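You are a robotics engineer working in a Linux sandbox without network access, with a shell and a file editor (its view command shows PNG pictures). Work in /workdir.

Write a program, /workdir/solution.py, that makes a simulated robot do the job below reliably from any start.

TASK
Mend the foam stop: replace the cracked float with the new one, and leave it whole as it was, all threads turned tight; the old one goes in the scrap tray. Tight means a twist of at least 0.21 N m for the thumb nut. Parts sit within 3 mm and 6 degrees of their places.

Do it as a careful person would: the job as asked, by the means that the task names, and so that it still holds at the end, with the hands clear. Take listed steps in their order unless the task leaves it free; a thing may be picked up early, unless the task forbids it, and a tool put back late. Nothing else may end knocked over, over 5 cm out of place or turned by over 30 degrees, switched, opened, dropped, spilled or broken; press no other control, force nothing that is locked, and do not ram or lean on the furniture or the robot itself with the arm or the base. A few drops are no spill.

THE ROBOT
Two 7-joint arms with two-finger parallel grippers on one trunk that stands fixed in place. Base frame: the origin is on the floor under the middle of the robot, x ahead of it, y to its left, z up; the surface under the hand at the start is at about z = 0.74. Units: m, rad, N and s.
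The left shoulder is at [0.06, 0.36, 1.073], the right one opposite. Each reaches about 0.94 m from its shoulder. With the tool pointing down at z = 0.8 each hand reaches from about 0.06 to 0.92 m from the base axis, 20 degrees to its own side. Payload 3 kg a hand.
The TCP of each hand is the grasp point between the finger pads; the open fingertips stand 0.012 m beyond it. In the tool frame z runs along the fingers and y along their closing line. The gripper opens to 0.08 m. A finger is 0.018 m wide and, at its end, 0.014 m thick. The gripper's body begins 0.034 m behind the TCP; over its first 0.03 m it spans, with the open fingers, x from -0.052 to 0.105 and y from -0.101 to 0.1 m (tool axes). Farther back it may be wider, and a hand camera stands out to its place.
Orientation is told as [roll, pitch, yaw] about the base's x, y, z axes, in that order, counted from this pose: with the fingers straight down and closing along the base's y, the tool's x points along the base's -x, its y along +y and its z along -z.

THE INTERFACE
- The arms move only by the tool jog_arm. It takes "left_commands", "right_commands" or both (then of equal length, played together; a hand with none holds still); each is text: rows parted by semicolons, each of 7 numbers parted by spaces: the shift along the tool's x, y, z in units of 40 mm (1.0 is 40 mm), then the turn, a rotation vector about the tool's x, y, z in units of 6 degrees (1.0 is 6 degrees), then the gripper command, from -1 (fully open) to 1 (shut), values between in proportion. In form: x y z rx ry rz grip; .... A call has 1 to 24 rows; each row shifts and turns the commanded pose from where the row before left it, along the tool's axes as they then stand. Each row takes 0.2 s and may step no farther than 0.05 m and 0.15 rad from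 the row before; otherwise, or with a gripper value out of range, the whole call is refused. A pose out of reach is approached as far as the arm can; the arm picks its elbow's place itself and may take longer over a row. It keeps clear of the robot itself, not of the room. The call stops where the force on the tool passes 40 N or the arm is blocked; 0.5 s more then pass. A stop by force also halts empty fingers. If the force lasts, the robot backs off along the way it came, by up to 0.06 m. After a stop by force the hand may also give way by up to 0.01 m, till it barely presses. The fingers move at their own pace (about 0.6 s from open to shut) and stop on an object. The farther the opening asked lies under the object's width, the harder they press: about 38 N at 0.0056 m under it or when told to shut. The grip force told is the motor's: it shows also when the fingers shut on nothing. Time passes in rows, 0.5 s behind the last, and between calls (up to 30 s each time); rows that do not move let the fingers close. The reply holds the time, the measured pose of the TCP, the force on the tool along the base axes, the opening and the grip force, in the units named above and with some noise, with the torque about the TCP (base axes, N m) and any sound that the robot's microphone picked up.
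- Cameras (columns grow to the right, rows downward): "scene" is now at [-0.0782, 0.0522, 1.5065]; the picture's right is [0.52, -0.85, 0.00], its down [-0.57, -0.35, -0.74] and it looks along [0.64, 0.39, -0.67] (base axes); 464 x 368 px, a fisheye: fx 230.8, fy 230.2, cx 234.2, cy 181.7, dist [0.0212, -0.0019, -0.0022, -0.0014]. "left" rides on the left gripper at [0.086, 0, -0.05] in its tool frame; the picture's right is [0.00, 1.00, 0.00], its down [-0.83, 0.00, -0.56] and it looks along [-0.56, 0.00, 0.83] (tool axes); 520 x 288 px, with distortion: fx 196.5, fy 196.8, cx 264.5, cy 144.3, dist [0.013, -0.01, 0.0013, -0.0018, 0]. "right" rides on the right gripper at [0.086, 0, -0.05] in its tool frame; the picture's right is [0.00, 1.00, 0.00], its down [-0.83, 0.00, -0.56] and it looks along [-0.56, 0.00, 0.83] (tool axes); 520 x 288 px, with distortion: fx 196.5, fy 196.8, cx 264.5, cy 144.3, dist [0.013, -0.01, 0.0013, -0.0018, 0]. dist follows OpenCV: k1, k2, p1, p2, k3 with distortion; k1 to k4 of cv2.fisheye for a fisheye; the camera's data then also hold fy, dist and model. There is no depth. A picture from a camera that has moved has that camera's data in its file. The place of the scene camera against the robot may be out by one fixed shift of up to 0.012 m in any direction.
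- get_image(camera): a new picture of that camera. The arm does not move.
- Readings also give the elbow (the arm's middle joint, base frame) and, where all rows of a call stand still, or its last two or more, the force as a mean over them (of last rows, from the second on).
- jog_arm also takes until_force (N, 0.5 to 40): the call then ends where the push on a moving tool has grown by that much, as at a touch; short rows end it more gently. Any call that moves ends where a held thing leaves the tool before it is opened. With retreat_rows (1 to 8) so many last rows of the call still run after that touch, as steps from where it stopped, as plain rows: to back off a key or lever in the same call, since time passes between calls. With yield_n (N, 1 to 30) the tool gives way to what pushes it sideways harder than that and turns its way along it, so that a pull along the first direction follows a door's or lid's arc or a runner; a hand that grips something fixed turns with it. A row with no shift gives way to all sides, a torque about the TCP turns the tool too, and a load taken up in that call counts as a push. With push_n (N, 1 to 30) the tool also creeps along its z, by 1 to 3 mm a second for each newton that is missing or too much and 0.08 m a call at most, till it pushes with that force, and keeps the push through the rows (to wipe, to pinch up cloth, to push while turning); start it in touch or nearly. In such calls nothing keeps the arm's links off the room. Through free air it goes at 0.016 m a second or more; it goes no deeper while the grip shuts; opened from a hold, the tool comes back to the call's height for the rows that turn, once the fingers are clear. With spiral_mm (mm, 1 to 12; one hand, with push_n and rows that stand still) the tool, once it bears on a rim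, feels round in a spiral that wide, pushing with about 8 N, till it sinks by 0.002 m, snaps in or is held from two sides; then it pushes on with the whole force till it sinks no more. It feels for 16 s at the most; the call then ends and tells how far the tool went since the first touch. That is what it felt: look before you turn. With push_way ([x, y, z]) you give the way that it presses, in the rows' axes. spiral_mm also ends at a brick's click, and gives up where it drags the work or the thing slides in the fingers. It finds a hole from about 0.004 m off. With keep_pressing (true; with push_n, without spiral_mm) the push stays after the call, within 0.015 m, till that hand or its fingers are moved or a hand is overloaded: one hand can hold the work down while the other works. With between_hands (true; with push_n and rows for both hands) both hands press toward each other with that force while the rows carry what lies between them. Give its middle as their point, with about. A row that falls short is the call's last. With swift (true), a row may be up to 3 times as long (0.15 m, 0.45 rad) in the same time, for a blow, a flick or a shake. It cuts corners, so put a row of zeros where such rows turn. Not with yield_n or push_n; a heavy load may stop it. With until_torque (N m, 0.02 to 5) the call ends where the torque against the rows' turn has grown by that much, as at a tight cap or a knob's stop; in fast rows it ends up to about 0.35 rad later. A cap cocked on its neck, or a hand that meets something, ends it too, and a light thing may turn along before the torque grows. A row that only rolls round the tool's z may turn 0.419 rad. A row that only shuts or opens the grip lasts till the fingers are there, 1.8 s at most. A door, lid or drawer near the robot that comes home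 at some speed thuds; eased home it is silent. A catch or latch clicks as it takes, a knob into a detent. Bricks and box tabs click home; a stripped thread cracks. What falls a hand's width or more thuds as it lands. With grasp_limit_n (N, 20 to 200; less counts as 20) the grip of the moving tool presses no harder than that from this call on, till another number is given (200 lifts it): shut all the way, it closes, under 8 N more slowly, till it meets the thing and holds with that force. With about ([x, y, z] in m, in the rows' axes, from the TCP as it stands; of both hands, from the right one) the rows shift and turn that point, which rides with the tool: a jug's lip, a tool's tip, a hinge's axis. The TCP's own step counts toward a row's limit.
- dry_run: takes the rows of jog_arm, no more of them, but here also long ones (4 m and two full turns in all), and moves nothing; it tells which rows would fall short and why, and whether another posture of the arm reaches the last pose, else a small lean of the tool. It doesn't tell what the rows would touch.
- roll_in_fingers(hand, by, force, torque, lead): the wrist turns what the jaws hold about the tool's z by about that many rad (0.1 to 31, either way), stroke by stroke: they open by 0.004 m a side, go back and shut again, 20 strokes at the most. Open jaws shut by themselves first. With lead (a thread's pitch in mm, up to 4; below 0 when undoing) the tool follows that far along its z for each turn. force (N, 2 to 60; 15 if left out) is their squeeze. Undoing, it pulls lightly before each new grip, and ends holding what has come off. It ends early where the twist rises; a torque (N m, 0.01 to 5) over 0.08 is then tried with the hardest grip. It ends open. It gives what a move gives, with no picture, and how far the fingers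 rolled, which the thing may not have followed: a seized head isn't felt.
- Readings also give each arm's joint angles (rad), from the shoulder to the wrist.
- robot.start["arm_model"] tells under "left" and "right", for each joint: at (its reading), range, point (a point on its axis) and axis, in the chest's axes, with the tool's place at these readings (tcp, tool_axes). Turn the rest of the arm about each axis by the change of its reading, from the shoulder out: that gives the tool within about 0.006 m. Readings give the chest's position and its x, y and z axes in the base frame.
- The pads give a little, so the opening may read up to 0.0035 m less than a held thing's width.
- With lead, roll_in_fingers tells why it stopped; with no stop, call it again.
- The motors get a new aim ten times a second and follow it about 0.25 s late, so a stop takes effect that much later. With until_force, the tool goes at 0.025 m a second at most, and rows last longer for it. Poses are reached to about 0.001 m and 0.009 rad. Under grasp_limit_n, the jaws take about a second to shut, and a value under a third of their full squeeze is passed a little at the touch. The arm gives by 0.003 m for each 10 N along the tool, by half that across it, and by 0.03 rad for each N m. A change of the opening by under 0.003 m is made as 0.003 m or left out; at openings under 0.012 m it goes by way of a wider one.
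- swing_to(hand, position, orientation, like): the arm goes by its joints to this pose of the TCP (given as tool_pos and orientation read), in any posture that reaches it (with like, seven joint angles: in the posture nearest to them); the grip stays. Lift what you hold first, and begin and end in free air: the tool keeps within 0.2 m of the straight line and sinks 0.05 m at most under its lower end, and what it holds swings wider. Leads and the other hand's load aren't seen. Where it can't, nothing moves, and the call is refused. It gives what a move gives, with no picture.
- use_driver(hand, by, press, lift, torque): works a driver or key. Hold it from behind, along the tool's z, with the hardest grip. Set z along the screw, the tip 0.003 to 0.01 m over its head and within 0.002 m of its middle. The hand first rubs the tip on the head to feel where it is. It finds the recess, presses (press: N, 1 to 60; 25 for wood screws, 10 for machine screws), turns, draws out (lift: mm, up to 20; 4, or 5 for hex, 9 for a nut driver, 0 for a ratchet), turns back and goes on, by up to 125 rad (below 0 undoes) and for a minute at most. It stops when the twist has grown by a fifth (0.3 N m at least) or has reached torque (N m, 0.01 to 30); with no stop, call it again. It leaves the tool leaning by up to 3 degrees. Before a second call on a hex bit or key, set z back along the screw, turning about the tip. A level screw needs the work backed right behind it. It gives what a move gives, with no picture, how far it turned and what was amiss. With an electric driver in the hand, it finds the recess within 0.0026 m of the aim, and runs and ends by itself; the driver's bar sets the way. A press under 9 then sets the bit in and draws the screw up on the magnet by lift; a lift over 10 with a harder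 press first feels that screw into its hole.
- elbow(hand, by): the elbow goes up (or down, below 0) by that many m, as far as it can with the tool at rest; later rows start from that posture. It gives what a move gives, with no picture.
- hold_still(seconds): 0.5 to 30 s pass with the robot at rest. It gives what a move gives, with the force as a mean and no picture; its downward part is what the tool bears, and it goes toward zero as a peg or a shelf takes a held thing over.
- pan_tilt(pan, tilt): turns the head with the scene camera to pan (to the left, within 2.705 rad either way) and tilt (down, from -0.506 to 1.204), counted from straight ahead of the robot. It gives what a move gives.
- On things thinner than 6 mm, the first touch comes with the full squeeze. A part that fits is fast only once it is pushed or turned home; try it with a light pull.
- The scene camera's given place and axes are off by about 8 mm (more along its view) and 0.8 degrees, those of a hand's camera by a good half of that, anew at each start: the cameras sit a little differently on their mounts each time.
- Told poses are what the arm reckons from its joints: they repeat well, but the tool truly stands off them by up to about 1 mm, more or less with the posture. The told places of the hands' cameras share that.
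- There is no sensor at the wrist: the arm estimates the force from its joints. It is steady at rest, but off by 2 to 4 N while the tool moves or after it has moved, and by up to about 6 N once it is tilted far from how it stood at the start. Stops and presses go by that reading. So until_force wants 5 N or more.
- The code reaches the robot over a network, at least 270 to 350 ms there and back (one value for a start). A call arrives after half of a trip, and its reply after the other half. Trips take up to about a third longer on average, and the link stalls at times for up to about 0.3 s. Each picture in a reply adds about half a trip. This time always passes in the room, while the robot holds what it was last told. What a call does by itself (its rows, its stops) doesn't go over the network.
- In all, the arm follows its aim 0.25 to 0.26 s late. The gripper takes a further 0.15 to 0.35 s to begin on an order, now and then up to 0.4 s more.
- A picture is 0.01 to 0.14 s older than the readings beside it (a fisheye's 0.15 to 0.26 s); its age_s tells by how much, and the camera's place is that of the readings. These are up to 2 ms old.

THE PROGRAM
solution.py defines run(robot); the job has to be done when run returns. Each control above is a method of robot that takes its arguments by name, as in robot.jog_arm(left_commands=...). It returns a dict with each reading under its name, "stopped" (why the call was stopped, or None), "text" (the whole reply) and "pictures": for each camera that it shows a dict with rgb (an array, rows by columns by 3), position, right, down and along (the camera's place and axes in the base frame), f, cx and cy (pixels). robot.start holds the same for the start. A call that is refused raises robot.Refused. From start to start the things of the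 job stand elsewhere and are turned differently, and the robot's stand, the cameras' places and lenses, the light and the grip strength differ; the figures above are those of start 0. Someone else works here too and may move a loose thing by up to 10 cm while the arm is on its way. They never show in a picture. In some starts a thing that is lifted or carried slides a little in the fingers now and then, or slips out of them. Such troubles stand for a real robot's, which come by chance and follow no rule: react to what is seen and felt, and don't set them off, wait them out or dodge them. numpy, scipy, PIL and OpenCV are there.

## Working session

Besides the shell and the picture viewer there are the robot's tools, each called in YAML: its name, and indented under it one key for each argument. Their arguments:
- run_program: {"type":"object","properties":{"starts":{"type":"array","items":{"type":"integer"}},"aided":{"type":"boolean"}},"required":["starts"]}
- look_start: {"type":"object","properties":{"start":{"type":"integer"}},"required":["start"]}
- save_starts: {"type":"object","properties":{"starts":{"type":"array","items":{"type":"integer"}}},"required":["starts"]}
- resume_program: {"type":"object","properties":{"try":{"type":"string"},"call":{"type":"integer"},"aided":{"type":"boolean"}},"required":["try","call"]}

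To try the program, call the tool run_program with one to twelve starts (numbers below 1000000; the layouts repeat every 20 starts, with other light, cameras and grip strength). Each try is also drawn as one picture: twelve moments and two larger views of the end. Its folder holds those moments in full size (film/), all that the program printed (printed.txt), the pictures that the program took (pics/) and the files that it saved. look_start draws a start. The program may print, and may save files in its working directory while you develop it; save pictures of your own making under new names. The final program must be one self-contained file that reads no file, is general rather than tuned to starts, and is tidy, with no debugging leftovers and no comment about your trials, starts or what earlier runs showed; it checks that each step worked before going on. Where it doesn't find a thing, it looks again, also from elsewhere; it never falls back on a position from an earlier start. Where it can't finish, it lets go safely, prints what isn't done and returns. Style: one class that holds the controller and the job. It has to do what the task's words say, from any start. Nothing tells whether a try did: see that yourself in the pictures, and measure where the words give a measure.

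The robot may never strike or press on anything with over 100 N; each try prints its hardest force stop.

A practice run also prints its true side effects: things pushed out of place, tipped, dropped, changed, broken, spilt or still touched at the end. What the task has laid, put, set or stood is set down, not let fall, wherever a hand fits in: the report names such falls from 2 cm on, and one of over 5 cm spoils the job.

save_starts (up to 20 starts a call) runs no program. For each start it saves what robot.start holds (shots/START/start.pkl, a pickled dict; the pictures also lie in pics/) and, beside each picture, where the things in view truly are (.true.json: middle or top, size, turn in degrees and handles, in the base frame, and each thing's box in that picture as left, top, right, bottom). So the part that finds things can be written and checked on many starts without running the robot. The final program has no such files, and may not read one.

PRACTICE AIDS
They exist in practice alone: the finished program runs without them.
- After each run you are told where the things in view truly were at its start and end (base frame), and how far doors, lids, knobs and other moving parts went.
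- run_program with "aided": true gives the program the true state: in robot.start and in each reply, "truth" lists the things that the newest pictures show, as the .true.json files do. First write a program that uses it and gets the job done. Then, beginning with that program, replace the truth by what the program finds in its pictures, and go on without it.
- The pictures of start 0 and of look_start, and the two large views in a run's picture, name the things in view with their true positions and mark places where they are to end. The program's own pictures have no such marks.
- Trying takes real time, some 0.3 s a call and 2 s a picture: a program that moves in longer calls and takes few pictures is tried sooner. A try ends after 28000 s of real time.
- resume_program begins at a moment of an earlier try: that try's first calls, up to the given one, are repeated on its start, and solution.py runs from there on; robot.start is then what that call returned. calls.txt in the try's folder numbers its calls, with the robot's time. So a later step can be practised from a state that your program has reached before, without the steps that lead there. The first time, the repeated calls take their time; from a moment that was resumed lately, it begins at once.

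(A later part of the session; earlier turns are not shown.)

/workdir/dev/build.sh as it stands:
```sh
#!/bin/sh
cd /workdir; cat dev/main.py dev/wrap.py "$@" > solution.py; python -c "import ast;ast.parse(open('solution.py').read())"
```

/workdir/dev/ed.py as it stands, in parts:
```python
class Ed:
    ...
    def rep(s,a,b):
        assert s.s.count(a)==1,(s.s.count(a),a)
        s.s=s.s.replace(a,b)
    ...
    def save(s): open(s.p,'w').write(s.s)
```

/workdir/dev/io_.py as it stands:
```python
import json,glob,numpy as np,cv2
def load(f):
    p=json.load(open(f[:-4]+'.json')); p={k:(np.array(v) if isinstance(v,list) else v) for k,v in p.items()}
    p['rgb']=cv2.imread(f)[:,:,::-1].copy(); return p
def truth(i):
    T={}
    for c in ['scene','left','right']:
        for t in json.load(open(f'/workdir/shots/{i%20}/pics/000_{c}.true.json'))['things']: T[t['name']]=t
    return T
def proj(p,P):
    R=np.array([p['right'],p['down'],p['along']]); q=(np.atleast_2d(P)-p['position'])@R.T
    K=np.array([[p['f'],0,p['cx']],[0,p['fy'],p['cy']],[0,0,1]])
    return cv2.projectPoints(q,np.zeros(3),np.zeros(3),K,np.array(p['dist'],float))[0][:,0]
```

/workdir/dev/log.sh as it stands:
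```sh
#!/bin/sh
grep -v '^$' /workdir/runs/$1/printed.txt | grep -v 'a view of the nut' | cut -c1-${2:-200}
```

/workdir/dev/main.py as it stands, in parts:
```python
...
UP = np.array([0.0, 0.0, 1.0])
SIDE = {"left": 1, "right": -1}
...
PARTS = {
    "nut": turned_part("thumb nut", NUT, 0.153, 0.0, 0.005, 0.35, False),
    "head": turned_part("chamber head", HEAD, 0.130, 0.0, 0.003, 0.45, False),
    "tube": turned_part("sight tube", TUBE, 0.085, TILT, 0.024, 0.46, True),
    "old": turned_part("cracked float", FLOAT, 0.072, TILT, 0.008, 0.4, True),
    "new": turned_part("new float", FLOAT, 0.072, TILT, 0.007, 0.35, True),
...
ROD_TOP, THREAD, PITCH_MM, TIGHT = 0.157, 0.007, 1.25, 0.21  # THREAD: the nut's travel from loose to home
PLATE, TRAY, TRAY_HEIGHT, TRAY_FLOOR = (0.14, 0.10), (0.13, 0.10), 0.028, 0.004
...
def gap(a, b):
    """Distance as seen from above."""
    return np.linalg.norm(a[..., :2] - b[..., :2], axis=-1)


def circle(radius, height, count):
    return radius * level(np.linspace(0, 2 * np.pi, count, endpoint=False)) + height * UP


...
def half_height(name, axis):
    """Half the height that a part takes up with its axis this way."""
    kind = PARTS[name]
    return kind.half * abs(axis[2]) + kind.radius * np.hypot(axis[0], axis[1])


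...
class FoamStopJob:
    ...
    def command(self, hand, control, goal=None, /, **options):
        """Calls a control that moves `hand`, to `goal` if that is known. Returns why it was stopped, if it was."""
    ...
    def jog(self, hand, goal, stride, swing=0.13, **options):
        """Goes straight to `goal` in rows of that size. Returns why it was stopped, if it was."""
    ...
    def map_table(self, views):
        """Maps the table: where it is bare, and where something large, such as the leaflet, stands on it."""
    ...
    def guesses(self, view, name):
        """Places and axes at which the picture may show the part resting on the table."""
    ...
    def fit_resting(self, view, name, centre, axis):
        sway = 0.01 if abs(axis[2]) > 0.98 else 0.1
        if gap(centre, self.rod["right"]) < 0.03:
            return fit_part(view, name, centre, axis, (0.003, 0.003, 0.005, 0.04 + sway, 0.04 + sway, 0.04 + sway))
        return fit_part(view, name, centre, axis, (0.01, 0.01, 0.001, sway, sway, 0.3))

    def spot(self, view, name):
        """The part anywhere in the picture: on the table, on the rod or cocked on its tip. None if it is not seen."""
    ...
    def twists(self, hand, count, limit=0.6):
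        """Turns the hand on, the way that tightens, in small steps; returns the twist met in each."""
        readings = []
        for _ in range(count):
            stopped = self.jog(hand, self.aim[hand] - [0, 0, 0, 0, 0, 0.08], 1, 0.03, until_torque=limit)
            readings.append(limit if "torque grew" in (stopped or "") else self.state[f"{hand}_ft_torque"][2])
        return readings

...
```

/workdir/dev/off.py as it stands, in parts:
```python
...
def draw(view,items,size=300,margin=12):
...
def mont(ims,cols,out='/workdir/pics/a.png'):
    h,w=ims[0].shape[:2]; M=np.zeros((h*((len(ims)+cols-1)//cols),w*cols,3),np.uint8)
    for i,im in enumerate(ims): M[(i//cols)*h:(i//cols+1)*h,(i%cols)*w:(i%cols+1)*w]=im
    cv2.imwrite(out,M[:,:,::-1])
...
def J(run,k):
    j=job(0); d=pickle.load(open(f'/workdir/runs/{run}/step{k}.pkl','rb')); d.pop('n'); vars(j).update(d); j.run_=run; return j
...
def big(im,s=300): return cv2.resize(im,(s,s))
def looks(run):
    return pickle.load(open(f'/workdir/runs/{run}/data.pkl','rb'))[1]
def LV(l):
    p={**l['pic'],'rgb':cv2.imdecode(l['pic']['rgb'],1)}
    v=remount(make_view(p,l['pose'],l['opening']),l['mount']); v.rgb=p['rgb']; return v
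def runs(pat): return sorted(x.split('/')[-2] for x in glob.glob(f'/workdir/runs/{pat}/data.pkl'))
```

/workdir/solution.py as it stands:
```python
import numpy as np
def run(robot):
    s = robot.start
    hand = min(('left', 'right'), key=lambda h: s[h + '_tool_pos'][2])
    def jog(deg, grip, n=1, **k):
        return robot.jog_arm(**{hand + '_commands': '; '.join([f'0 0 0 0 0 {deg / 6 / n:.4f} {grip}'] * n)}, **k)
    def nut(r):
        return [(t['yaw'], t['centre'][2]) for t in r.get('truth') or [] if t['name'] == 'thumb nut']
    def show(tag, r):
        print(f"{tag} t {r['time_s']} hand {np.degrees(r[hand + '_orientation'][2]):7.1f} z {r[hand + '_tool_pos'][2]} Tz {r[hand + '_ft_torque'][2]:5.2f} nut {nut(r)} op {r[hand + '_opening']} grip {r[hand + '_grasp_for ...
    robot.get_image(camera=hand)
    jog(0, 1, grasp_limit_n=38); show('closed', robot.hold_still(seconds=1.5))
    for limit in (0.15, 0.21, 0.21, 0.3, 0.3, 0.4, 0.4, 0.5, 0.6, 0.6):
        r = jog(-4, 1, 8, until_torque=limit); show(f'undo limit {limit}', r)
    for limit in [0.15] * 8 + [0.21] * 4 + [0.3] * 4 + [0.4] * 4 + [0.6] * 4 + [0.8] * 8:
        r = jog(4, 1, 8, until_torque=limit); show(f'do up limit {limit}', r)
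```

```bash
cd /workdir; for r in 040 041; do echo "== $r"; sed 's/stopped in row \([0-9]*\) (right hand): the torque grew.*/STOP \1/; s/ z 0.89[0-9]*//; s/limit //' runs/${r}_start154/printed.txt; done
```

```text
== 040
closed t 754.8 hand    45.7 Tz  0.09 nut [(-135.0, 0.893)] op 0.0319 grip 31.9 None
undo 0.15 t 756.1 hand    46.0 Tz  0.21 nut [(-135.0, 0.893)] op 0.0319 grip 31.8 STOP 2
undo 0.21 t 757.7 hand    46.4 Tz  0.23 nut [(-135.0, 0.893)] op 0.0319 grip 31.9 STOP 3
undo 0.21 t 759.2 hand    47.0 Tz  0.26 nut [(-135.0, 0.893)] op 0.0319 grip 32.2 STOP 4
undo 0.3 t 760.8 hand    47.6 Tz  0.39 nut [(-135.0, 0.893)] op 0.0319 grip 31.9 STOP 4
undo 0.3 t 764.1 hand    50.8 Tz -0.22 nut [(-134.0, 0.893)] op 0.0318 grip 31.7 None
undo 0.4 t 767.3 hand    55.1 Tz -0.15 nut [(-134.0, 0.893)] op 0.0314 grip 32.0 None
undo 0.4 t 770.6 hand    59.2 Tz -0.13 nut [(-133.0, 0.893)] op 0.0312 grip 32.1 None
undo 0.5 t 773.9 hand    62.8 Tz -0.37 nut [(-131.0, 0.893)] op 0.0311 grip 32.4 None
undo 0.6 t 776.3 hand    66.9 Tz -0.09 nut [(-127.0, 0.893)] op 0.0311 grip 31.5 None
undo 0.6 t 779.2 hand    70.8 Tz -0.10 nut [(-124.0, 0.893)] op 0.0311 grip 32.3 None
do up 0.15 t 780.6 hand    70.7 Tz -0.01 nut [(-124.0, 0.893)] op 0.0311 grip 31.7 STOP 3
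do up 0.15 t 781.9 hand    70.6 Tz  0.18 nut [(-124.0, 0.893)] op 0.0311 grip 32.6 STOP 3
do up 0.15 t 783.3 hand    70.4 Tz  0.08 nut [(-124.0, 0.893)] op 0.0311 grip 32.1 STOP 3
do up 0.15 t 784.7 hand    70.1 Tz  0.13 nut [(-124.0, 0.893)] op 0.0311 grip 31.9 STOP 3
do up 0.15 t 786.1 hand    69.9 Tz  0.03 nut [(-125.0, 0.893)] op 0.0311 grip 31.9 STOP 3
do up 0.15 t 787.4 hand    69.9 Tz  0.08 nut [(-125.0, 0.893)] op 0.0311 grip 31.7 STOP 3
do up 0.15 t 788.8 hand    69.6 Tz  0.05 nut [(-125.0, 0.893)] op 0.0311 grip 32.4 STOP 3
do up 0.15 t 790.1 hand    69.4 Tz  0.10 nut [(-125.0, 0.893)] op 0.0311 grip 31.9 STOP 3
do up 0.21 t 791.5 hand    69.4 Tz  0.27 nut [(-125.0, 0.893)] op 0.0311 grip 32.2 STOP 3
do up 0.21 t 792.8 hand    69.1 Tz  0.12 nut [(-126.0, 0.893)] op 0.0311 grip 31.8 STOP 3
do up 0.21 t 794.2 hand    68.7 Tz  0.22 nut [(-126.0, 0.893)] op 0.0311 grip 31.7 STOP 4
do up 0.21 t 795.7 hand    68.5 Tz  0.00 nut [(-126.0, 0.893)] op 0.0311 grip 31.8 STOP 3
do up 0.3 t 797.2 hand    68.2 Tz  0.23 nut [(-126.0, 0.893)] op 0.0311 grip 31.8 STOP 4
do up 0.3 t 798.7 hand    67.7 Tz  0.13 nut [(-127.0, 0.893)] op 0.0311 grip 31.7 STOP 4
do up 0.3 t 800.2 hand    67.3 Tz  0.03 nut [(-127.0, 0.893)] op 0.0311 grip 31.9 STOP 4
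do up 0.3 t 801.7 hand    67.0 Tz  0.12 nut [(-128.0, 0.893)] op 0.0311 grip 32.0 STOP 4
do up 0.4 t 805.3 hand    63.8 Tz  0.22 nut [(-131.0, 0.893)] op 0.0311 grip 32.4 None
do up 0.4 t 807.8 hand    59.9 Tz  0.44 nut [(-134.0, 0.893)] op 0.0311 grip 31.9 None
do up 0.4 t 811.0 hand    55.9 Tz  0.54 nut [(-137.0, 0.893)] op 0.0311 grip 31.6 None
do up 0.4 t 813.5 hand    52.0 Tz  0.97 nut [(-141.0, 0.893)] op 0.0311 grip 31.8 None
do up 0.6 t 816.0 hand    48.2 Tz  0.83 nut [(-142.0, 0.893)] op 0.0314 grip 31.8 None
do up 0.6 t 818.8 hand    44.0 Tz  0.67 nut [(-143.0, 0.893)] op 0.0317 grip 31.7 None
do up 0.6 t 822.1 hand    39.7 Tz  0.39 nut [(-143.0, 0.893)] op 0.0319 grip 32.0 None
do up 0.6 t 824.5 hand    35.9 Tz  0.20 nut [(-144.0, 0.893)] op 0.0319 grip 31.8 None
do up 0.8 t 827.0 hand    31.8 Tz  0.20 nut [(-144.0, 0.893)] op 0.0318 grip 31.5 None
do up 0.8 t 829.5 hand    27.5 Tz  0.10 nut [(-144.0, 0.893)] op 0.0316 grip 32.4 None
do up 0.8 t 831.9 hand    23.5 Tz  0.04 nut [(-144.0, 0.893)] op 0.0312 grip 31.4 None
do up 0.8 t 835.2 hand    20.0 Tz  0.40 nut [(-145.0, 0.893)] op 0.0311 grip 32.3 None
do up 0.8 t 839.2 hand    16.2 Tz  0.55 nut [(-146.0, 0.893)] op 0.0312 grip 32.0 None
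do up 0.8 t 841.7 hand    12.0 Tz  0.70 nut [(-147.0, 0.893)] op 0.0314 grip 32.2 None
do up 0.8 t 844.1 hand     7.9 Tz  0.55 nut [(-147.0, 0.893)] op 0.0318 grip 32.4 None
do up 0.8 t 846.6 hand     3.9 Tz  0.44 nut [(-148.0, 0.893)] op 0.0319 grip 31.6 None
== 041
closed t 86.3 hand   136.2 Tz  0.06 nut [(-90.0, 0.893)] op 0.0311 grip 32.2 None
undo 0.15 t 89.6 hand   139.6 Tz  0.00 nut [(-87.0, 0.893)] op 0.0311 grip 31.7 None
undo 0.21 t 92.4 hand   143.7 Tz -0.03 nut [(-82.0, 0.893)] op 0.0311 grip 31.5 None
undo 0.21 t 94.9 hand   147.8 Tz -0.11 nut [(-78.0, 0.893)] op 0.0311 grip 32.1 None
undo 0.3 t 97.4 hand   151.9 Tz -0.13 nut [(-74.0, 0.893)] op 0.0311 grip 32.1 None
undo 0.3 t 99.8 hand   155.7 Tz -0.18 nut [(-70.0, 0.893)] op 0.0311 grip 31.8 None
undo 0.4 t 102.3 hand   159.9 Tz -0.19 nut [(-66.0, 0.893)] op 0.0311 grip 32.2 None
undo 0.4 t 104.8 hand   163.7 Tz -0.09 nut [(-62.0, 0.893)] op 0.0311 grip 32.2 None
undo 0.5 t 107.2 hand   167.8 Tz -0.01 nut [(-58.0, 0.893)] op 0.0311 grip 32.3 None
undo 0.6 t 109.7 hand   171.8 Tz -0.11 nut [(-54.0, 0.893)] op 0.0311 grip 32.2 None
undo 0.6 t 112.2 hand   175.9 Tz -0.02 nut [(-50.0, 0.893)] op 0.0311 grip 32.1 None
do up 0.15 t 115.0 hand   172.0 Tz  0.01 nut [(-54.0, 0.893)] op 0.0311 grip 32.1 None
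do up 0.15 t 117.5 hand   168.0 Tz  0.02 nut [(-58.0, 0.893)] op 0.0311 grip 32.0 None
do up 0.15 t 119.9 hand   164.2 Tz -0.09 nut [(-62.0, 0.893)] op 0.0311 grip 31.7 None
do up 0.15 t 122.4 hand   160.2 Tz -0.04 nut [(-65.0, 0.893)] op 0.0311 grip 31.9 None
do up 0.15 t 124.8 hand   156.0 Tz -0.06 nut [(-70.0, 0.893)] op 0.0311 grip 31.9 None
do up 0.15 t 128.1 hand   152.2 Tz -0.02 nut [(-73.0, 0.893)] op 0.0311 grip 32.1 None
do up 0.15 t 131.8 hand   148.2 Tz  0.10 nut [(-77.0, 0.893)] op 0.0311 grip 31.8 None
do up 0.15 t 134.2 hand   144.2 Tz  0.04 nut [(-81.0, 0.893)] op 0.0311 grip 31.7 None
do up 0.21 t 137.1 hand   140.2 Tz  0.10 nut [(-85.0, 0.893)] op 0.0311 grip 31.8 None
do up 0.21 t 140.0 hand   136.4 Tz  0.13 nut [(-89.0, 0.893)] op 0.0311 grip 32.0 None
do up 0.21 t 143.7 hand   132.5 Tz  0.24 nut [(-93.0, 0.893)] op 0.0311 grip 32.0 None
do up 0.21 t 146.9 hand   128.5 Tz  0.25 nut [(-97.0, 0.893)] op 0.0311 grip 32.2 None
do up 0.3 t 149.4 hand   124.4 Tz  0.30 nut [(-101.0, 0.893)] op 0.0311 grip 31.6 None
do up 0.3 t 152.7 hand   120.6 Tz  0.40 nut [(-104.0, 0.893)] op 0.0311 grip 31.7 None
do up 0.3 t 155.1 hand   116.7 Tz  0.20 nut [(-108.0, 0.893)] op 0.0311 grip 32.0 None
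do up 0.3 t 158.8 hand   112.7 Tz  0.05 nut [(-111.0, 0.893)] op 0.0311 grip 31.9 None
do up 0.4 t 161.2 hand   108.9 Tz  0.20 nut [(-114.0, 0.893)] op 0.0311 grip 31.8 None
do up 0.4 t 164.9 hand   104.7 Tz  0.17 nut [(-118.0, 0.893)] op 0.0312 grip 31.7 None
do up 0.4 t 168.1 hand   100.9 Tz  0.35 nut [(-120.0, 0.893)] op 0.0313 grip 32.6 None
do up 0.4 t 169.6 hand   100.1 Tz  0.06 nut [(-121.0, 0.893)] op 0.0314 grip 31.9 STOP 3
do up 0.6 t 173.3 hand    97.1 Tz  0.42 nut [(-122.0, 0.893)] op 0.0314 grip 31.8 None
do up 0.6 t 176.6 hand    93.0 Tz  0.25 nut [(-122.0, 0.893)] op 0.0318 grip 31.9 None
do up 0.6 t 179.4 hand    88.6 Tz  0.27 nut [(-123.0, 0.893)] op 0.0319 grip 32.3 None
do up 0.6 t 181.9 hand    84.6 Tz  0.19 nut [(-123.0, 0.893)] op 0.0319 grip 32.1 None
do up 0.8 t 184.4 hand    80.8 Tz  0.24 nut [(-123.0, 0.893)] op 0.0317 grip 31.5 None
do up 0.8 t 186.8 hand    76.6 Tz  0.14 nut [(-124.0, 0.893)] op 0.0314 grip 31.6 None
do up 0.8 t 189.3 hand    72.7 Tz  0.41 nut [(-124.0, 0.893)] op 0.0311 grip 31.8 None
do up 0.8 t 193.0 hand    69.2 Tz  0.69 nut [(-124.0, 0.893)] op 0.0311 grip 31.6 None
do up 0.8 t 195.4 hand    65.4 Tz  0.72 nut [(-126.0, 0.893)] op 0.0312 grip 31.8 None
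do up 0.8 t 197.9 hand    61.1 Tz  0.49 nut [(-127.0, 0.893)] op 0.0316 grip 32.4 None
do up 0.8 t 200.4 hand    57.0 Tz  0.37 nut [(-128.0, 0.893)] op 0.0318 grip 31.8 None
do up 0.8 t 202.9 hand    52.8 Tz  0.30 nut [(-128.0, 0.893)] op 0.0319 grip 32.2 None
```

```bash
cd /workdir/dev; cat ed.py; cat off.py; cat t42.py; cat > e50.py <<'E'
from ed import Ed
e = Ed()
e.rep('''        self.jog(hand, self.aim[hand], 1, grasp_limit_n=force)
''', '''        self.jog(hand, self.aim[hand], 1, grasp_limit_n=force)
        if self.state[f"{hand}_grasp_force"] < HOLDING:
            self.command(hand, "hold_still", seconds=1)
''')
e.rep('''self.state[f"{hand}_grasp_force"] < 12 or''', '''self.state[f"{hand}_grasp_force"] < HOLDING or''')
e.rep('''WOOD = (0.32''', '''HOLDING = 12  # grip force from which the fingers have a part
WOOD = (0.32''')
e.rep('''        """Turns the nut on till the fingers skid; returns the twist that it stood, over that of the empty hand."""''',
      '''        """Turns the nut on till the fingers have skidded over a whole facet of its rim. Returns the twist
        that it stood, over that of the empty hand."""''')
e.rep("0.6 * SIDE[hand] + 0.3\n", "0.6 * SIDE[hand] + 0.4\n")
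e.rep("sorted(self.twists(hand, 5))[2:]", "sorted(self.twists(hand, 8))[-3:]")
e.rep("return twist > TIGHT and", "return twist > TIGHT + TWIST_ERROR and")
e.rep('''PLATE, TRAY, TRAY_HEIGHT''', '''TWIST_ERROR = 0.1  # how far the arm's estimate of a twist may be out
PLATE, TRAY, TRAY_HEIGHT''')
e.rep('''        """The part anywhere in the picture: on the table, on the rod or cocked on its tip. None if it is not seen."""
        foot, kind = self.rod["right"], PARTS[name]
        taken = [part.centre for other, part in self.parts.items() if part and other != name]
        taken += [foot, *self.mirages[name]]
        poses = [(np.r_[place, self.table + half_height(name, axis)], axis) for place, axis in self.guesses(view, name)
                 if gap(np.array(taken), place).min() > 0.02]
''', '''        """The part anywhere in the picture: on the table, on another part, on the rod or cocked on its tip.
        None if it is not seen."""
        foot, kind = self.rod["right"], PARTS[name]
        tops = [part.centre + half_height(other, part.axis) * UP
                for other, part in self.parts.items() if part and other != name]
        taken = np.array([foot, *tops, *self.mirages[name]])
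        poses = [(np.r_[place, self.table + half_height(name, axis)], axis) for place, axis in self.guesses(view, name)
                 if gap(taken, place).min() > 0.02]
        poses += [(top + shift, UP) for top in tops if gap(top, foot) > 0.03 for shift in circle(0.012, kind.half, 6)]
''')
e.save()
E
python e50.py; diff main_034.py main.py
```

```text
class Ed:
    def __init__(s,p='/workdir/dev/main.py'): s.p=p; s.s=open(p).read()
    def rep(s,a,b):
        assert s.s.count(a)==1,(s.s.count(a),a)
        s.s=s.s.replace(a,b)
    def method(s,name,new,indent='    '):
        import re
        m=re.search(r'^'+indent+r'def '+name+r'\(.*?(?=^\n+(?:'+indent+r'(?:def |@|# )|def |class |# ))',s.s,re.S|re.M)
        assert m,name
        s.s=s.s[:m.start()]+new+s.s[m.end():]
    def save(s): open(s.p,'w').write(s.s)
import sys; sys.path.insert(0,'/workdir/dev')
from io_ import load,truth
import glob,json,time,pickle
from main import *
import main
np.set_printoptions(precision=4,suppress=True,linewidth=220)
CAM=np.array([[0,1,0],[-0.8280,0,-0.5607],[-0.5607,0,0.8280]])
def V(f,opening=0.08):
    p=load(f); A=np.array([p['right'],p['down'],p['along']]); tool=A.T@CAM
    tcp=p['position']-tool@np.array([0.086,0,-0.05])
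    pose=np.r_[tcp,Rotation.from_matrix(tool*[-1,1,-1]).as_euler('xyz')]
    v=make_view(p,pose,opening); v.rgb=p['rgb']; return v
def draw(view,items,size=300,margin=12):
    allp=[];F=[]
    for name,c,a in items:
        fr=frame_of(a); E=find_edges(view,name,c,fr,2); local,px,w=E.local,E.pixels,E.clear
        m=project(view,c+local@fr.T); allp.append(m); F.append((m,px,w))
    allp=np.concatenate(allp); allp=allp[allp[:,0]>-500]
    if not len(allp): allp=np.array([[0,0],[520,288]])
    mid=(allp.min(0)+allp.max(0))/2; half=(allp.max(0)-allp.min(0)).max()/2+margin; s=size/(2*half)
    M=np.array([[s,0,size/2-s*mid[0]],[0,s,size/2-s*mid[1]]])
    im=cv2.warpAffine(view.rgb,M,(size,size),flags=cv2.INTER_CUBIC)
    for m,px,w in F:
        for a,b,k in zip(m,px,w):
            cv2.circle(im,tuple(int(q) for q in np.round(M@[*a,1])),1,(0,255,0) if k>0.4 and np.linalg.norm(a-b)<1 else (255,0,0),-1)
    return im
def mont(ims,cols,out='/workdir/pics/a.png'):
    h,w=ims[0].shape[:2]; M=np.zeros((h*((len(ims)+cols-1)//cols),w*cols,3),np.uint8)
    for i,im in enumerate(ims): M[(i//cols)*h:(i//cols+1)*h,(i%cols)*w:(i%cols+1)*w]=im
    cv2.imwrite(out,M[:,:,::-1])
def job(i=0):
    return FoamStopJob(SimpleNamespace(start=pickle.load(open(f'/workdir/shots/{i%20}/start.pkl','rb'))))
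def mapim(j,T=None):
    im=np.zeros(GRID.shape[:2]+(3,),np.uint8); im[...,1]=np.clip(j.wood_room*1500,0,255); im[...,0]=(j.tall_room<=0)*200; im[...,2]=j.surface*90
    px=lambda p:(int((p[1]+0.7)/CELL),int((p[0]-0.12)/CELL))
    if T:
        for n,t in T.items():
            if 'centre' not in t: continue
            c=np.array(t['centre']); R=turn(np.radians(t['yaw'])*UP); s=np.array(t['size'])/2
            cv2.polylines(im,[np.array([px(c+R@(s*[a,b,0])) for a,b in ((1,1),(-1,1),(-1,-1),(1,-1))])],True,(255,255,255),1)
    if j.rod:
        for o in j.obstacles(): cv2.circle(im,px(o),max(1,int(o[3]/CELL)),(255,255,0),1)
    return im[::-1,::-1]
def J(run,k):
    j=job(0); d=pickle.load(open(f'/workdir/runs/{run}/step{k}.pkl','rb')); d.pop('n'); vars(j).update(d); j.run_=run; return j
def W(j,pic,opening=0.08):
    v=V(f'/workdir/runs/{j.run_}/pics/{pic}.png',opening); return remount(v,j.mount[pic.split('_')[1]])
def big(im,s=300): return cv2.resize(im,(s,s))
def looks(run):
    return pickle.load(open(f'/workdir/runs/{run}/data.pkl','rb'))[1]
def LV(l):
    p={**l['pic'],'rgb':cv2.imdecode(l['pic']['rgb'],1)}
    v=remount(make_view(p,l['pose'],l['opening']),l['mount']); v.rgb=p['rgb']; return v
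def runs(pat): return sorted(x.split('/')[-2] for x in glob.glob(f'/workdir/runs/{pat}/data.pkl'))
from off import *
for run,k,name,n0 in (('024_start106',5,'old',118),('024_start105',4,'tube',95)):
    L=looks(run); j=J(run,k); j.parts[name]=None
    j.map_table([LV(l) for l in L if l['step']==1]); ims=[]
    for l in L:
        if l['n']>n0:
            v=LV(l); t=time.time(); f=j.spot(v,name)
            print(run,l['n'],l['hand'],l['pose'].round(2),f and (f.centre,f.axis,round(f.score,2)),'%.1f s'%(time.time()-t))
            ims.append(cv2.resize(v.rgb,(390,216)))
mont(ims[:16],4)
22a23
> HOLDING = 12  # grip force from which the fingers have a part
47a49
> TWIST_ERROR = 0.1  # how far the arm's estimate of a twist may be out
521a524,525
>         if self.state[f"{hand}_grasp_force"] < HOLDING:
>             self.command(hand, "hold_still", seconds=1)
703c707,708
<         """The part anywhere in the picture: on the table, on the rod or cocked on its tip. None if it is not seen."""
---
>         """The part anywhere in the picture: on the table, on another part, on the rod or cocked on its tip.
>         None if it is not seen."""
705,706c710,712
<         taken = [part.centre for other, part in self.parts.items() if part and other != name]
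<         taken += [foot, *self.mirages[name]]
---
>         tops = [part.centre + half_height(other, part.axis) * UP
>                 for other, part in self.parts.items() if part and other != name]
>         taken = np.array([foot, *tops, *self.mirages[name]])
708c714,715
<                  if gap(np.array(taken), place).min() > 0.02]
---
>                  if gap(taken, place).min() > 0.02]
>         poses += [(top + shift, UP) for top in tops if gap(top, foot) > 0.03 for shift in circle(0.012, kind.half, 6)]
946c953
<         if self.state[f"{hand}_grasp_force"] < 12 or self.state[f"{hand}_opening"] > width + 0.004:
---
>         if self.state[f"{hand}_grasp_force"] < HOLDING or self.state[f"{hand}_opening"] > width + 0.004:
1124c1131,1132
<         """Turns the nut on till the fingers skid; returns the twist that it stood, over that of the empty hand."""
---
>         """Turns the nut on till the fingers have skidded over a whole facet of its rim. Returns the twist
>         that it stood, over that of the empty hand."""
1126c1134
<         pose[5] = heading(pose[:2] - SHOULDER[hand]) - 0.6 * SIDE[hand] + 0.3
---
>         pose[5] = heading(pose[:2] - SHOULDER[hand]) - 0.6 * SIDE[hand] + 0.4
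1129c1137
<         loaded = sorted(self.twists(hand, 5))[2:]
---
>         loaded = sorted(self.twists(hand, 8))[-3:]
1148c1156
<         return twist > TIGHT and nut.centre[2] < self.rod[hand][2] + kind.seat + 0.002
---
>         return twist > TIGHT + TWIST_ERROR and nut.centre[2] < self.rod[hand][2] + kind.seat + 0.002
```

```bash
cd /workdir/dev; cat > t50.py <<'E'
from off import *
import sys
if sys.argv[1] == 'a':
    run='036_start106'; j=J('024_start106',5); j.parts['old']=None
    j.map_table([LV(l) for l in looks('024_start106') if l['step']==1]); ims=[]
    for l in looks(run)[:12]:
        v=LV(l); t=time.time(); f=j.spot(v,'old')
        print(l['n'],l['hand'],l['pose'].round(2),f and (f.centre,f.axis,round(f.score,2)),'%.1f s'%(time.time()-t))
        ims.append(draw(v,[('old',f.centre,f.axis)]) if f else big(v.rgb))
    mont(ims,4)
else:
    n=bad=0
    for run in runs('03[57]_*')[int(sys.argv[1])::2]:
        L=looks(run); j=J(run,6); j.map_table([LV(l) for l in L if l['step']==1]); P=dict(j.parts)
        for l in [l for l in L if l['step']==5 and not l['held']][-1:]+[l for l in L if l['step']==6][:1]+[l for l in L if l['step']==5][1:2]:
            v=LV(l)
            for name in PARTS:
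                j.parts=dict(P); j.parts[name]=None
                j.mirages={k:[] for k in PARTS}; j.mirages[name]=[P[name].centre]
                f=j.spot(v,name); n+=1
                if f and np.linalg.norm(f.centre-P[name].centre)>0.03 and not (l['held'] and name=='old'):
                    bad+=1; print(run,l['n'],name,f.centre,f.axis,round(f.score,2),'near',[(k,round(float(gap(p.centre,f.centre)),3)) for k,p in P.items() if gap(p.centre,f.centre)<0.04],flush=True)
    print(n,'calls',bad,'false')
E
python t50.py a; (timeout 560 python t50.py 0 > o0.txt 2>&1 & timeout 560 python t50.py 1 > o1.txt 2>&1; wait); cat o0.txt o1.txt
```

```text
108 right [0.34 0.07 0.96 0.   0.3  2.69] None 0.9 s
111 right [0.36 0.13 0.96 0.01 0.3  2.74] (array([0.4016, 0.0306, 0.7572]), array([0.254 , 0.9668, 0.0266]), np.float64(0.45)) 0.9 s
115 right [ 0.4   0.04  0.84 -0.    0.44  1.31] None 0.5 s
120 right [0.41 0.1  0.96 0.   0.3  1.38] None 0.7 s
123 right [0.38 0.16 0.96 0.   0.3  2.22] None 1.0 s
126 right [ 0.21  0.15  0.96 -0.01  0.3   2.22] None 0.3 s
129 right [ 0.4  -0.08  0.96  0.    0.3   1.84] None 0.6 s
132 right [0.54 0.12 0.96 0.   0.3  2.8 ] None 1.5 s
135 right [ 0.28 -0.09  0.96  0.    0.29  1.09] None 0.8 s
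138 right [ 0.59 -0.08  0.96  0.    0.3   1.68] None 0.7 s
144 left [ 0.49  0.33  0.96  0.    0.3  -0.29] None 1.0 s
147 left [ 0.32  0.35  0.96  0.    0.29 -0.05] None 0.7 s
035_start153 117 head [ 0.4525 -0.0531  0.7709] [-0.0005  0.0002  1.    ] 0.71 near [('nut', 0.018)]
180 calls 1 false
180 calls 0 false
```

View /workdir/pics/a.png

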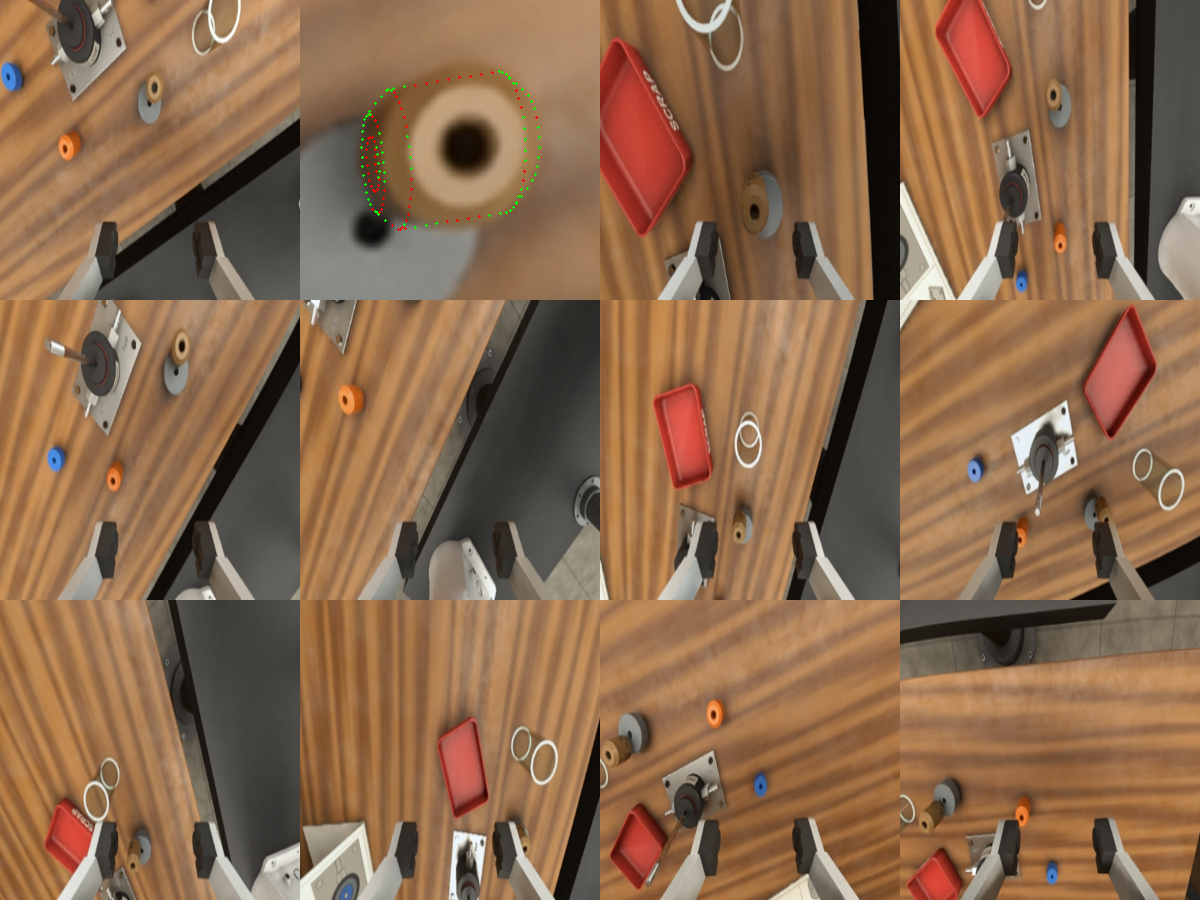

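```bash
cd /workdir/dev; cat > t51.py <<'E'
from off import *
run='036_start106'; j=J('024_start106',5); j.parts['old']=None
j.map_table([LV(l) for l in looks('024_start106') if l['step']==1]); ims=[]
print(j.parts['head'], j.table)
top=j.parts['head'].centre+0.013*UP
for l in looks(run)[:5]+looks(run)[10:12]:
    v=LV(l); f=j.fit_resting(v,'old',np.array([0.405,0.039,0.785]),UP)
    print(l['n'],f.centre,f.axis,round(f.score,2),round(f.evidence,4))
    for r,n in ((0.012,6),(0.017,8)):
        print('   ',[(round(g.score,2),round(g.evidence,3)) for g in (j.fit_resting(v,'old',top+s,UP) for s in circle(r,0.019,n))])
    ims.append(draw(v,[('old',f.centre,f.axis)])); 
    c=np.clip(v.cues['old']*255,0,255).astype(np.uint8); v.rgb=np.dstack([c]*3); ims.append(draw(v,[('old',f.centre,f.axis)]))
mont(ims,4)
E
python t51.py | sed 's/np.float64//g'
```

```text
namespace(centre=array([0.3929, 0.0553, 0.7527]), axis=array([0., 0., 1.]), sure=np.True_, fitted=False) 0.7402451508900534
108 [0.4044 0.0382 0.7849] [-0.0002 -0.0003  1.    ] 0.67 0.1327
    [((0.08), (-0.046)), ((0.06), (-0.055)), ((0.07), (-0.049)), ((0.06), (-0.053)), ((0.09), (-0.04)), ((0.2), (-0.01))]
    [((0.09), (-0.046)), ((0.06), (-0.052)), ((0.02), (-0.067)), ((0.03), (-0.067)), ((0.04), (-0.062)), ((0.08), (-0.045)), ((0.15), (-0.02)), ((0.18), (-0.015))]
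111 [0.4041 0.0384 0.785 ] [0.0001 0.0007 1.    ] 0.73 0.1784
    [((0.15), (-0.033)), ((0.08), (-0.055)), ((0.05), (-0.069)), ((0.05), (-0.063)), ((0.07), (-0.064)), ((0.19), (-0.013))]
    [((0.12), (-0.039)), ((0.09), (-0.051)), (0.0, 0.0), (0.0, 0.0), ((0.05), (-0.063)), ((0.06), (-0.063)), ((0.1), (-0.046)), ((0.73), (0.176))]
115 [0.405  0.0383 0.7847] [-0.001  0.001  1.   ] 0.39 0.0433
    [(0.0, 0.0), (0.0, 0.0), (0.0, 0.0), (0.0, 0.0), ((0.04), (-0.078)), ((0.06), (-0.069))]
    [(0.0, 0.0), (0.0, 0.0), (0.0, 0.0), (0.0, 0.0), (0.0, 0.0), (0.0, 0.0), ((0.06), (-0.065)), ((0.39), (0.045))]
120 [0.4048 0.0385 0.785 ] [-0.0001  0.0001  1.    ] 0.6 0.1064
    [((0.12), (-0.037)), ((0.04), (-0.065)), ((0.02), (-0.069)), ((0.04), (-0.063)), ((0.09), (-0.044)), ((0.2), (-0.011))]
    [((0.12), (-0.038)), ((0.05), (-0.052)), ((0.03), (-0.068)), ((0.03), (-0.069)), ((0.04), (-0.063)), ((0.07), (-0.054)), ((0.13), (-0.028)), ((0.6), (0.105))]
123 [0.4043 0.0386 0.785 ] [-0.     0.001  1.   ] 0.71 0.1815
    [((0.1), (-0.056)), ((0.06), (-0.065)), ((0.04), (-0.071)), ((0.05), (-0.068)), ((0.06), (-0.068)), ((0.15), (-0.031))]
    [((0.11), (-0.048)), ((0.08), (-0.059)), (0.0, 0.0), (0.0, 0.0), ((0.05), (-0.07)), ((0.05), (-0.069)), ((0.11), (-0.05)), ((0.7), (0.18))]
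144 [0.4062 0.0367 0.7851] [0.0007 0.0001 1.    ] 0.64 0.2173
    [((0.11), (-0.08)), ((0.05), (-0.107)), ((0.04), (-0.127)), (0.0, 0.0), (0.0, 0.0), ((0.09), (-0.092))]
    [((0.11), (-0.066)), ((0.11), (-0.077)), ((0.04), (-0.114)), (0.0, 0.0), (0.0, 0.0), (0.0, 0.0), ((0.07), (-0.105)), ((0.19), (-0.046))]
147 [0.4071 0.0374 0.785 ] [0.     0.0004 1.    ] 0.61 0.1712
    [((0.07), (-0.1)), ((0.08), (-0.098)), ((0.11), (-0.079)), ((0.04), (-0.108)), (0.0, 0.0), ((0.14), (-0.052))]
    [((0.04), (-0.113)), ((0.05), (-0.109)), ((0.1), (-0.085)), ((0.06), (-0.104)), ((0.04), (-0.113)), (0.0, 0.0), ((0.07), (-0.107)), ((0.6), (0.167))]
```

View /workdir/pics/a.png

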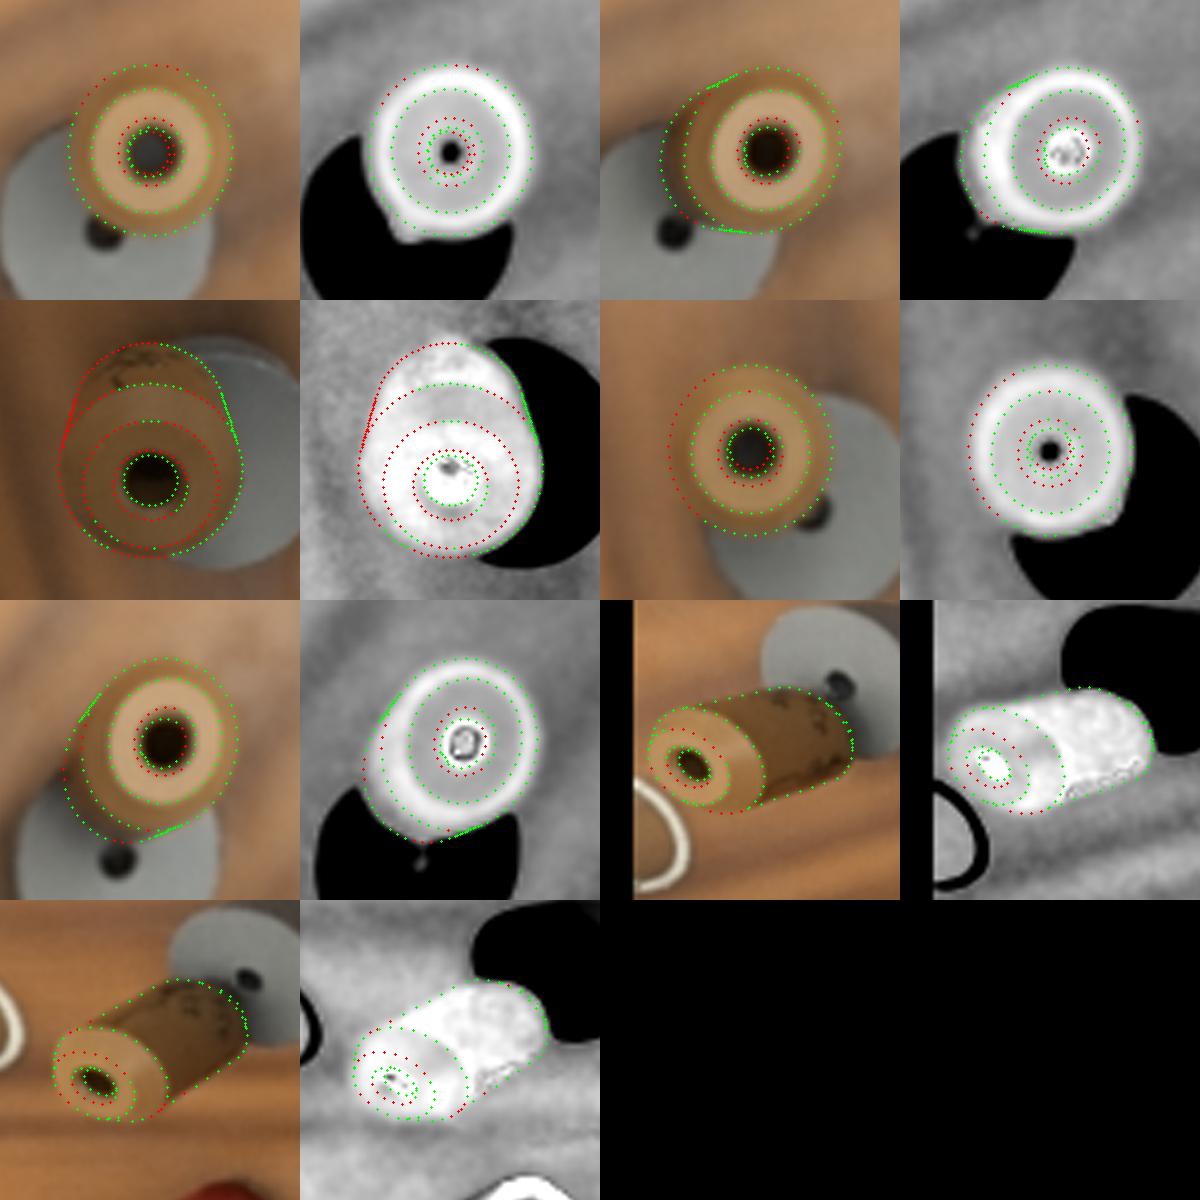

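```bash
cd /workdir/dev; cat > e51.py <<'E'
from ed import Ed
e = Ed()
e.rep('''        """The part anywhere in the picture: on the table, on another part, on the rod or cocked on its tip.
        None if it is not seen."""
        foot, kind = self.rod["right"], PARTS[name]
        tops = [part.centre + half_height(other, part.axis) * UP
                for other, part in self.parts.items() if part and other != name]
        taken = np.array([foot, *tops, *self.mirages[name]])
        poses = [(np.r_[place, self.table + half_height(name, axis)], axis) for place, axis in self.guesses(view, name)
                 if gap(taken, place).min() > 0.02]
        poses += [(top + shift, UP) for top in tops if gap(top, foot) > 0.03 for shift in circle(0.012, kind.half, 6)]
''', '''        """The part anywhere in the picture: on the table, on the head's flat top, on the rod or cocked on its tip.
        None if it is not seen."""
        foot, kind, head = self.rod["right"], PARTS[name], self.parts["head"]
        taken = [part.centre for other, part in self.parts.items() if part and other != name]
        taken += [foot, *self.mirages[name]]
        poses = [(np.r_[place, self.table + half_height(name, axis)], axis) for place, axis in self.guesses(view, name)
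                 if gap(np.array(taken), place).min() > 0.02]
        if head and name != "head" and gap(head.centre, foot) > 0.03:
            poses += [(head.centre + shift, UP) for radius, count in ((0.005, 4), (0.013, 9), (0.021, 14))
                      for shift in circle(radius, PARTS["head"].half + kind.half, count)]
''')
e.save()
E
python e51.py; python t50.py a | sed 's/np.float64//g'; (timeout 560 python t50.py 0 > o0.txt 2>&1 & timeout 560 python t50.py 1 > o1.txt 2>&1; wait); cat o0.txt o1.txt; echo "RESUME=('024_start106',5,'old','right')" > r.py; ./build.sh dev/r.py
```

```text
108 right [0.34 0.07 0.96 0.   0.3  2.69] (array([0.4044, 0.0382, 0.7846]), array([-0.0003, -0.0003,  1.    ]), (0.67)) 1.1 s
111 right [0.36 0.13 0.96 0.01 0.3  2.74] (array([0.4041, 0.0383, 0.7847]), array([-0.    ,  0.0013,  1.    ]), (0.73)) 1.2 s
115 right [ 0.4   0.04  0.84 -0.    0.44  1.31] None 0.9 s
120 right [0.41 0.1  0.96 0.   0.3  1.38] (array([0.4049, 0.0385, 0.7847]), array([-0.0003,  0.0001,  1.    ]), (0.6)) 1.0 s
123 right [0.38 0.16 0.96 0.   0.3  2.22] (array([0.4043, 0.0386, 0.7847]), array([-0.0001,  0.0009,  1.    ]), (0.7)) 1.2 s
126 right [ 0.21  0.15  0.96 -0.01  0.3   2.22] None 0.4 s
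129 right [ 0.4  -0.08  0.96  0.    0.3   1.84] (array([0.4054, 0.0379, 0.7847]), array([-0.0004, -0.0003,  1.    ]), (0.63)) 0.8 s
132 right [0.54 0.12 0.96 0.   0.3  2.8 ] None 1.5 s
135 right [ 0.28 -0.09  0.96  0.    0.29  1.09] (array([0.4052, 0.0372, 0.7847]), array([-0.0001, -0.0002,  1.    ]), (0.52)) 0.9 s
138 right [ 0.59 -0.08  0.96  0.    0.3   1.68] None 0.7 s
144 left [ 0.49  0.33  0.96  0.    0.3  -0.29] (array([0.4062, 0.0363, 0.7848]), array([0.0008, 0.0002, 1.    ]), (0.64)) 1.2 s
147 left [ 0.32  0.35  0.96  0.    0.29 -0.05] (array([0.4072, 0.0371, 0.7848]), array([0.0001, 0.0003, 1.    ]), (0.61)) 1.0 s
180 calls 0 false
180 calls 0 false
```

resume_program:
  try: "024_start106"
  call: 118
  aided: true

```text
start 106: the program ran to its end; ended at 842 s after 149 calls; force stops 0; side effects: none; picture: runs/042_start106/film.png
truly, at the start (base frame, m): new float middle [0.427, 0.257, 0.759], turned -119.0 degrees; sight tube middle [0.525, 0.15, 0.825], turned -90.0 degrees; chamber head middle [0.525, 0.15, 0.87], turned -90.0 degrees; thumb nut middle [0.525, 0.15, 0.893], turned -90.0 degrees; cracked float middle [0.525, 0.15, 0.812], turned -90.0 degrees; fob scrap top [0.561, -0.041, 0.744], turned -64.0 degrees; scrap tray middle [0.561, -0.041, 0.754], turned -64.0 degrees
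truly, at the end (base frame, m): new float middle [0.524, 0.15, 0.812], turned -131.0 degrees; sight tube middle [0.524, 0.15, 0.825], turned -90.0 degrees; chamber head middle [0.525, 0.15, 0.87], turned -106.0 degrees; thumb nut middle [0.525, 0.15, 0.893], turned -113.0 degrees; cracked float middle [0.566, -0.037, 0.763], turned -164.0 degrees; fob scrap top [0.561, -0.041, 0.744], turned -64.0 degrees
```

```bash
cd /workdir/dev; ./log.sh 042_start106 220 | head -24; ./log.sh 042_start106 220 | sed -n '/step 10/,$p'; ./build.sh
```

```text
=== step 5 at call 104
[104 t=400] search cracked float
[105 t=400]   choose a place to look from: right [0.4562 0.1624 0.96   0.     0.3    2.9264] cost [0.06] of 42
[108 t=404] pick old False
[111 t=414]   choose the cracked float: left [ 0.5258  0.1372  0.9131  0.      0.87   -1.4422] cost [0.44] of 40
[114 t=421]   confirm left old: sc 0.76 [0.5271 0.1415 0.9072] ax [ 0.0726 -0.5135  0.855 ] sure True err(mm) [ 1.1 -0.5  0.2] tilt 30 yaw -91.0
[116 t=428]   lower left: by 0.0842 touched False z 0.9141 F [-2.1, -1.4, 1.5]
[117 t=428]   confirm left old: sc 0.66 [0.5274 0.1411 0.9065] ax [ 0.0781 -0.5087  0.8574] sure True err(mm) [ 1.4 -0.9 -0.5] tilt 30 yaw -91.0
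[118 t=431]   close_jaws left: 0.0310 -> 0.0335 20.0 N
[120 t=433]   inspect : old sc 0.49 0.54 c [-3.5528  0.      8.7748] ax [ 0.3207  0.     -0.9472] err(mm) [ 0.6 -1.5 -1.6] tilt 29 yaw -90.0
[120 t=433] put_in_tray 
[120 t=433] search scrap tray
[121 t=433]   choose a place to look from: left [ 0.3971 -0.1065  0.8886  0.      0.8698 -2.7718] cost [0.31] of 19
[124 t=441]   spot_tray : [ 0.564  -0.04    0.7402] 114 err(mm) [  3.    1.  -13.8] tilt 0 yaw -64.0
[125 t=441]   choose the scrap tray: left [ 0.5645 -0.0398  0.7728  0.      0.33   -2.7653] cost [0.21] of 126
[128 t=448]   inspect : old sc 0.35 0.49 c [-1.4736  0.      9.1735] ax [ 0.3207  0.     -0.9472] err(mm) [ 0.4 -1.2  0.2] tilt 2 yaw -164.0
[129 t=453]   lower left: by 0.0489 touched True z 0.7722 F [-1.0, -1.6, 1.4]
[130 t=453]   inspect : old sc 0.36 0.4 c [-1.2501  0.      8.545 ] ax [ 0.3207  0.     -0.9472] err(mm) [ 0.8 -0.2  0.7] tilt 2 yaw -164.0
[130 t=453] release 
[133 t=458]   confirm left old: sc 0.66 [ 0.566  -0.038   0.7635] ax [0. 0. 1.] sure True err(mm) [ 0.  -1.   0.5] tilt 0 yaw -164.0
[133 t=458] search scrap tray
[134 t=458]   choose a place to look from: left [ 0.5008 -0.065   0.96    0.      0.3    -2.7653] cost [0.03] of 42
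[137 t=462]   spot_tray : [ 0.561  -0.04    0.7402] 114 err(mm) [  0.    1.  -13.8] tilt 0 yaw -64.0
=== step 6 at call 137
=== step 10 at call 228
[228 t=640] tighten 
[229 t=640]   choose the thumb nut: left [ 0.5255  0.1498  0.9064  0.      0.     -0.9478] cost [0.3] of 42
[232 t=648]   lower left: by 0.0850 touched False z 0.9065 F [0.0, 0.6, 0.7]
   [235 t=808] roll_in_fingers stopped: the twist at the wrist rose to the torque asked for
[237 t=815]   close_jaws left: 0.0000 -> 0.032 40.6 N
[245 t=828]   twists left: [0.36, 0.35, 0.17, 0.34, 0.45, 0.69, 0.75, 0.58] grip 40.7
[249 t=834]   twists left: [0.1, 0.14, 0.1] grip 0.0
[249 t=834]   nip_up left: 0.560
The foam stop is mended, and the cracked float lies in the scrap tray.
[251 t=836] clear_hands 
[251 t=836] recover 
```

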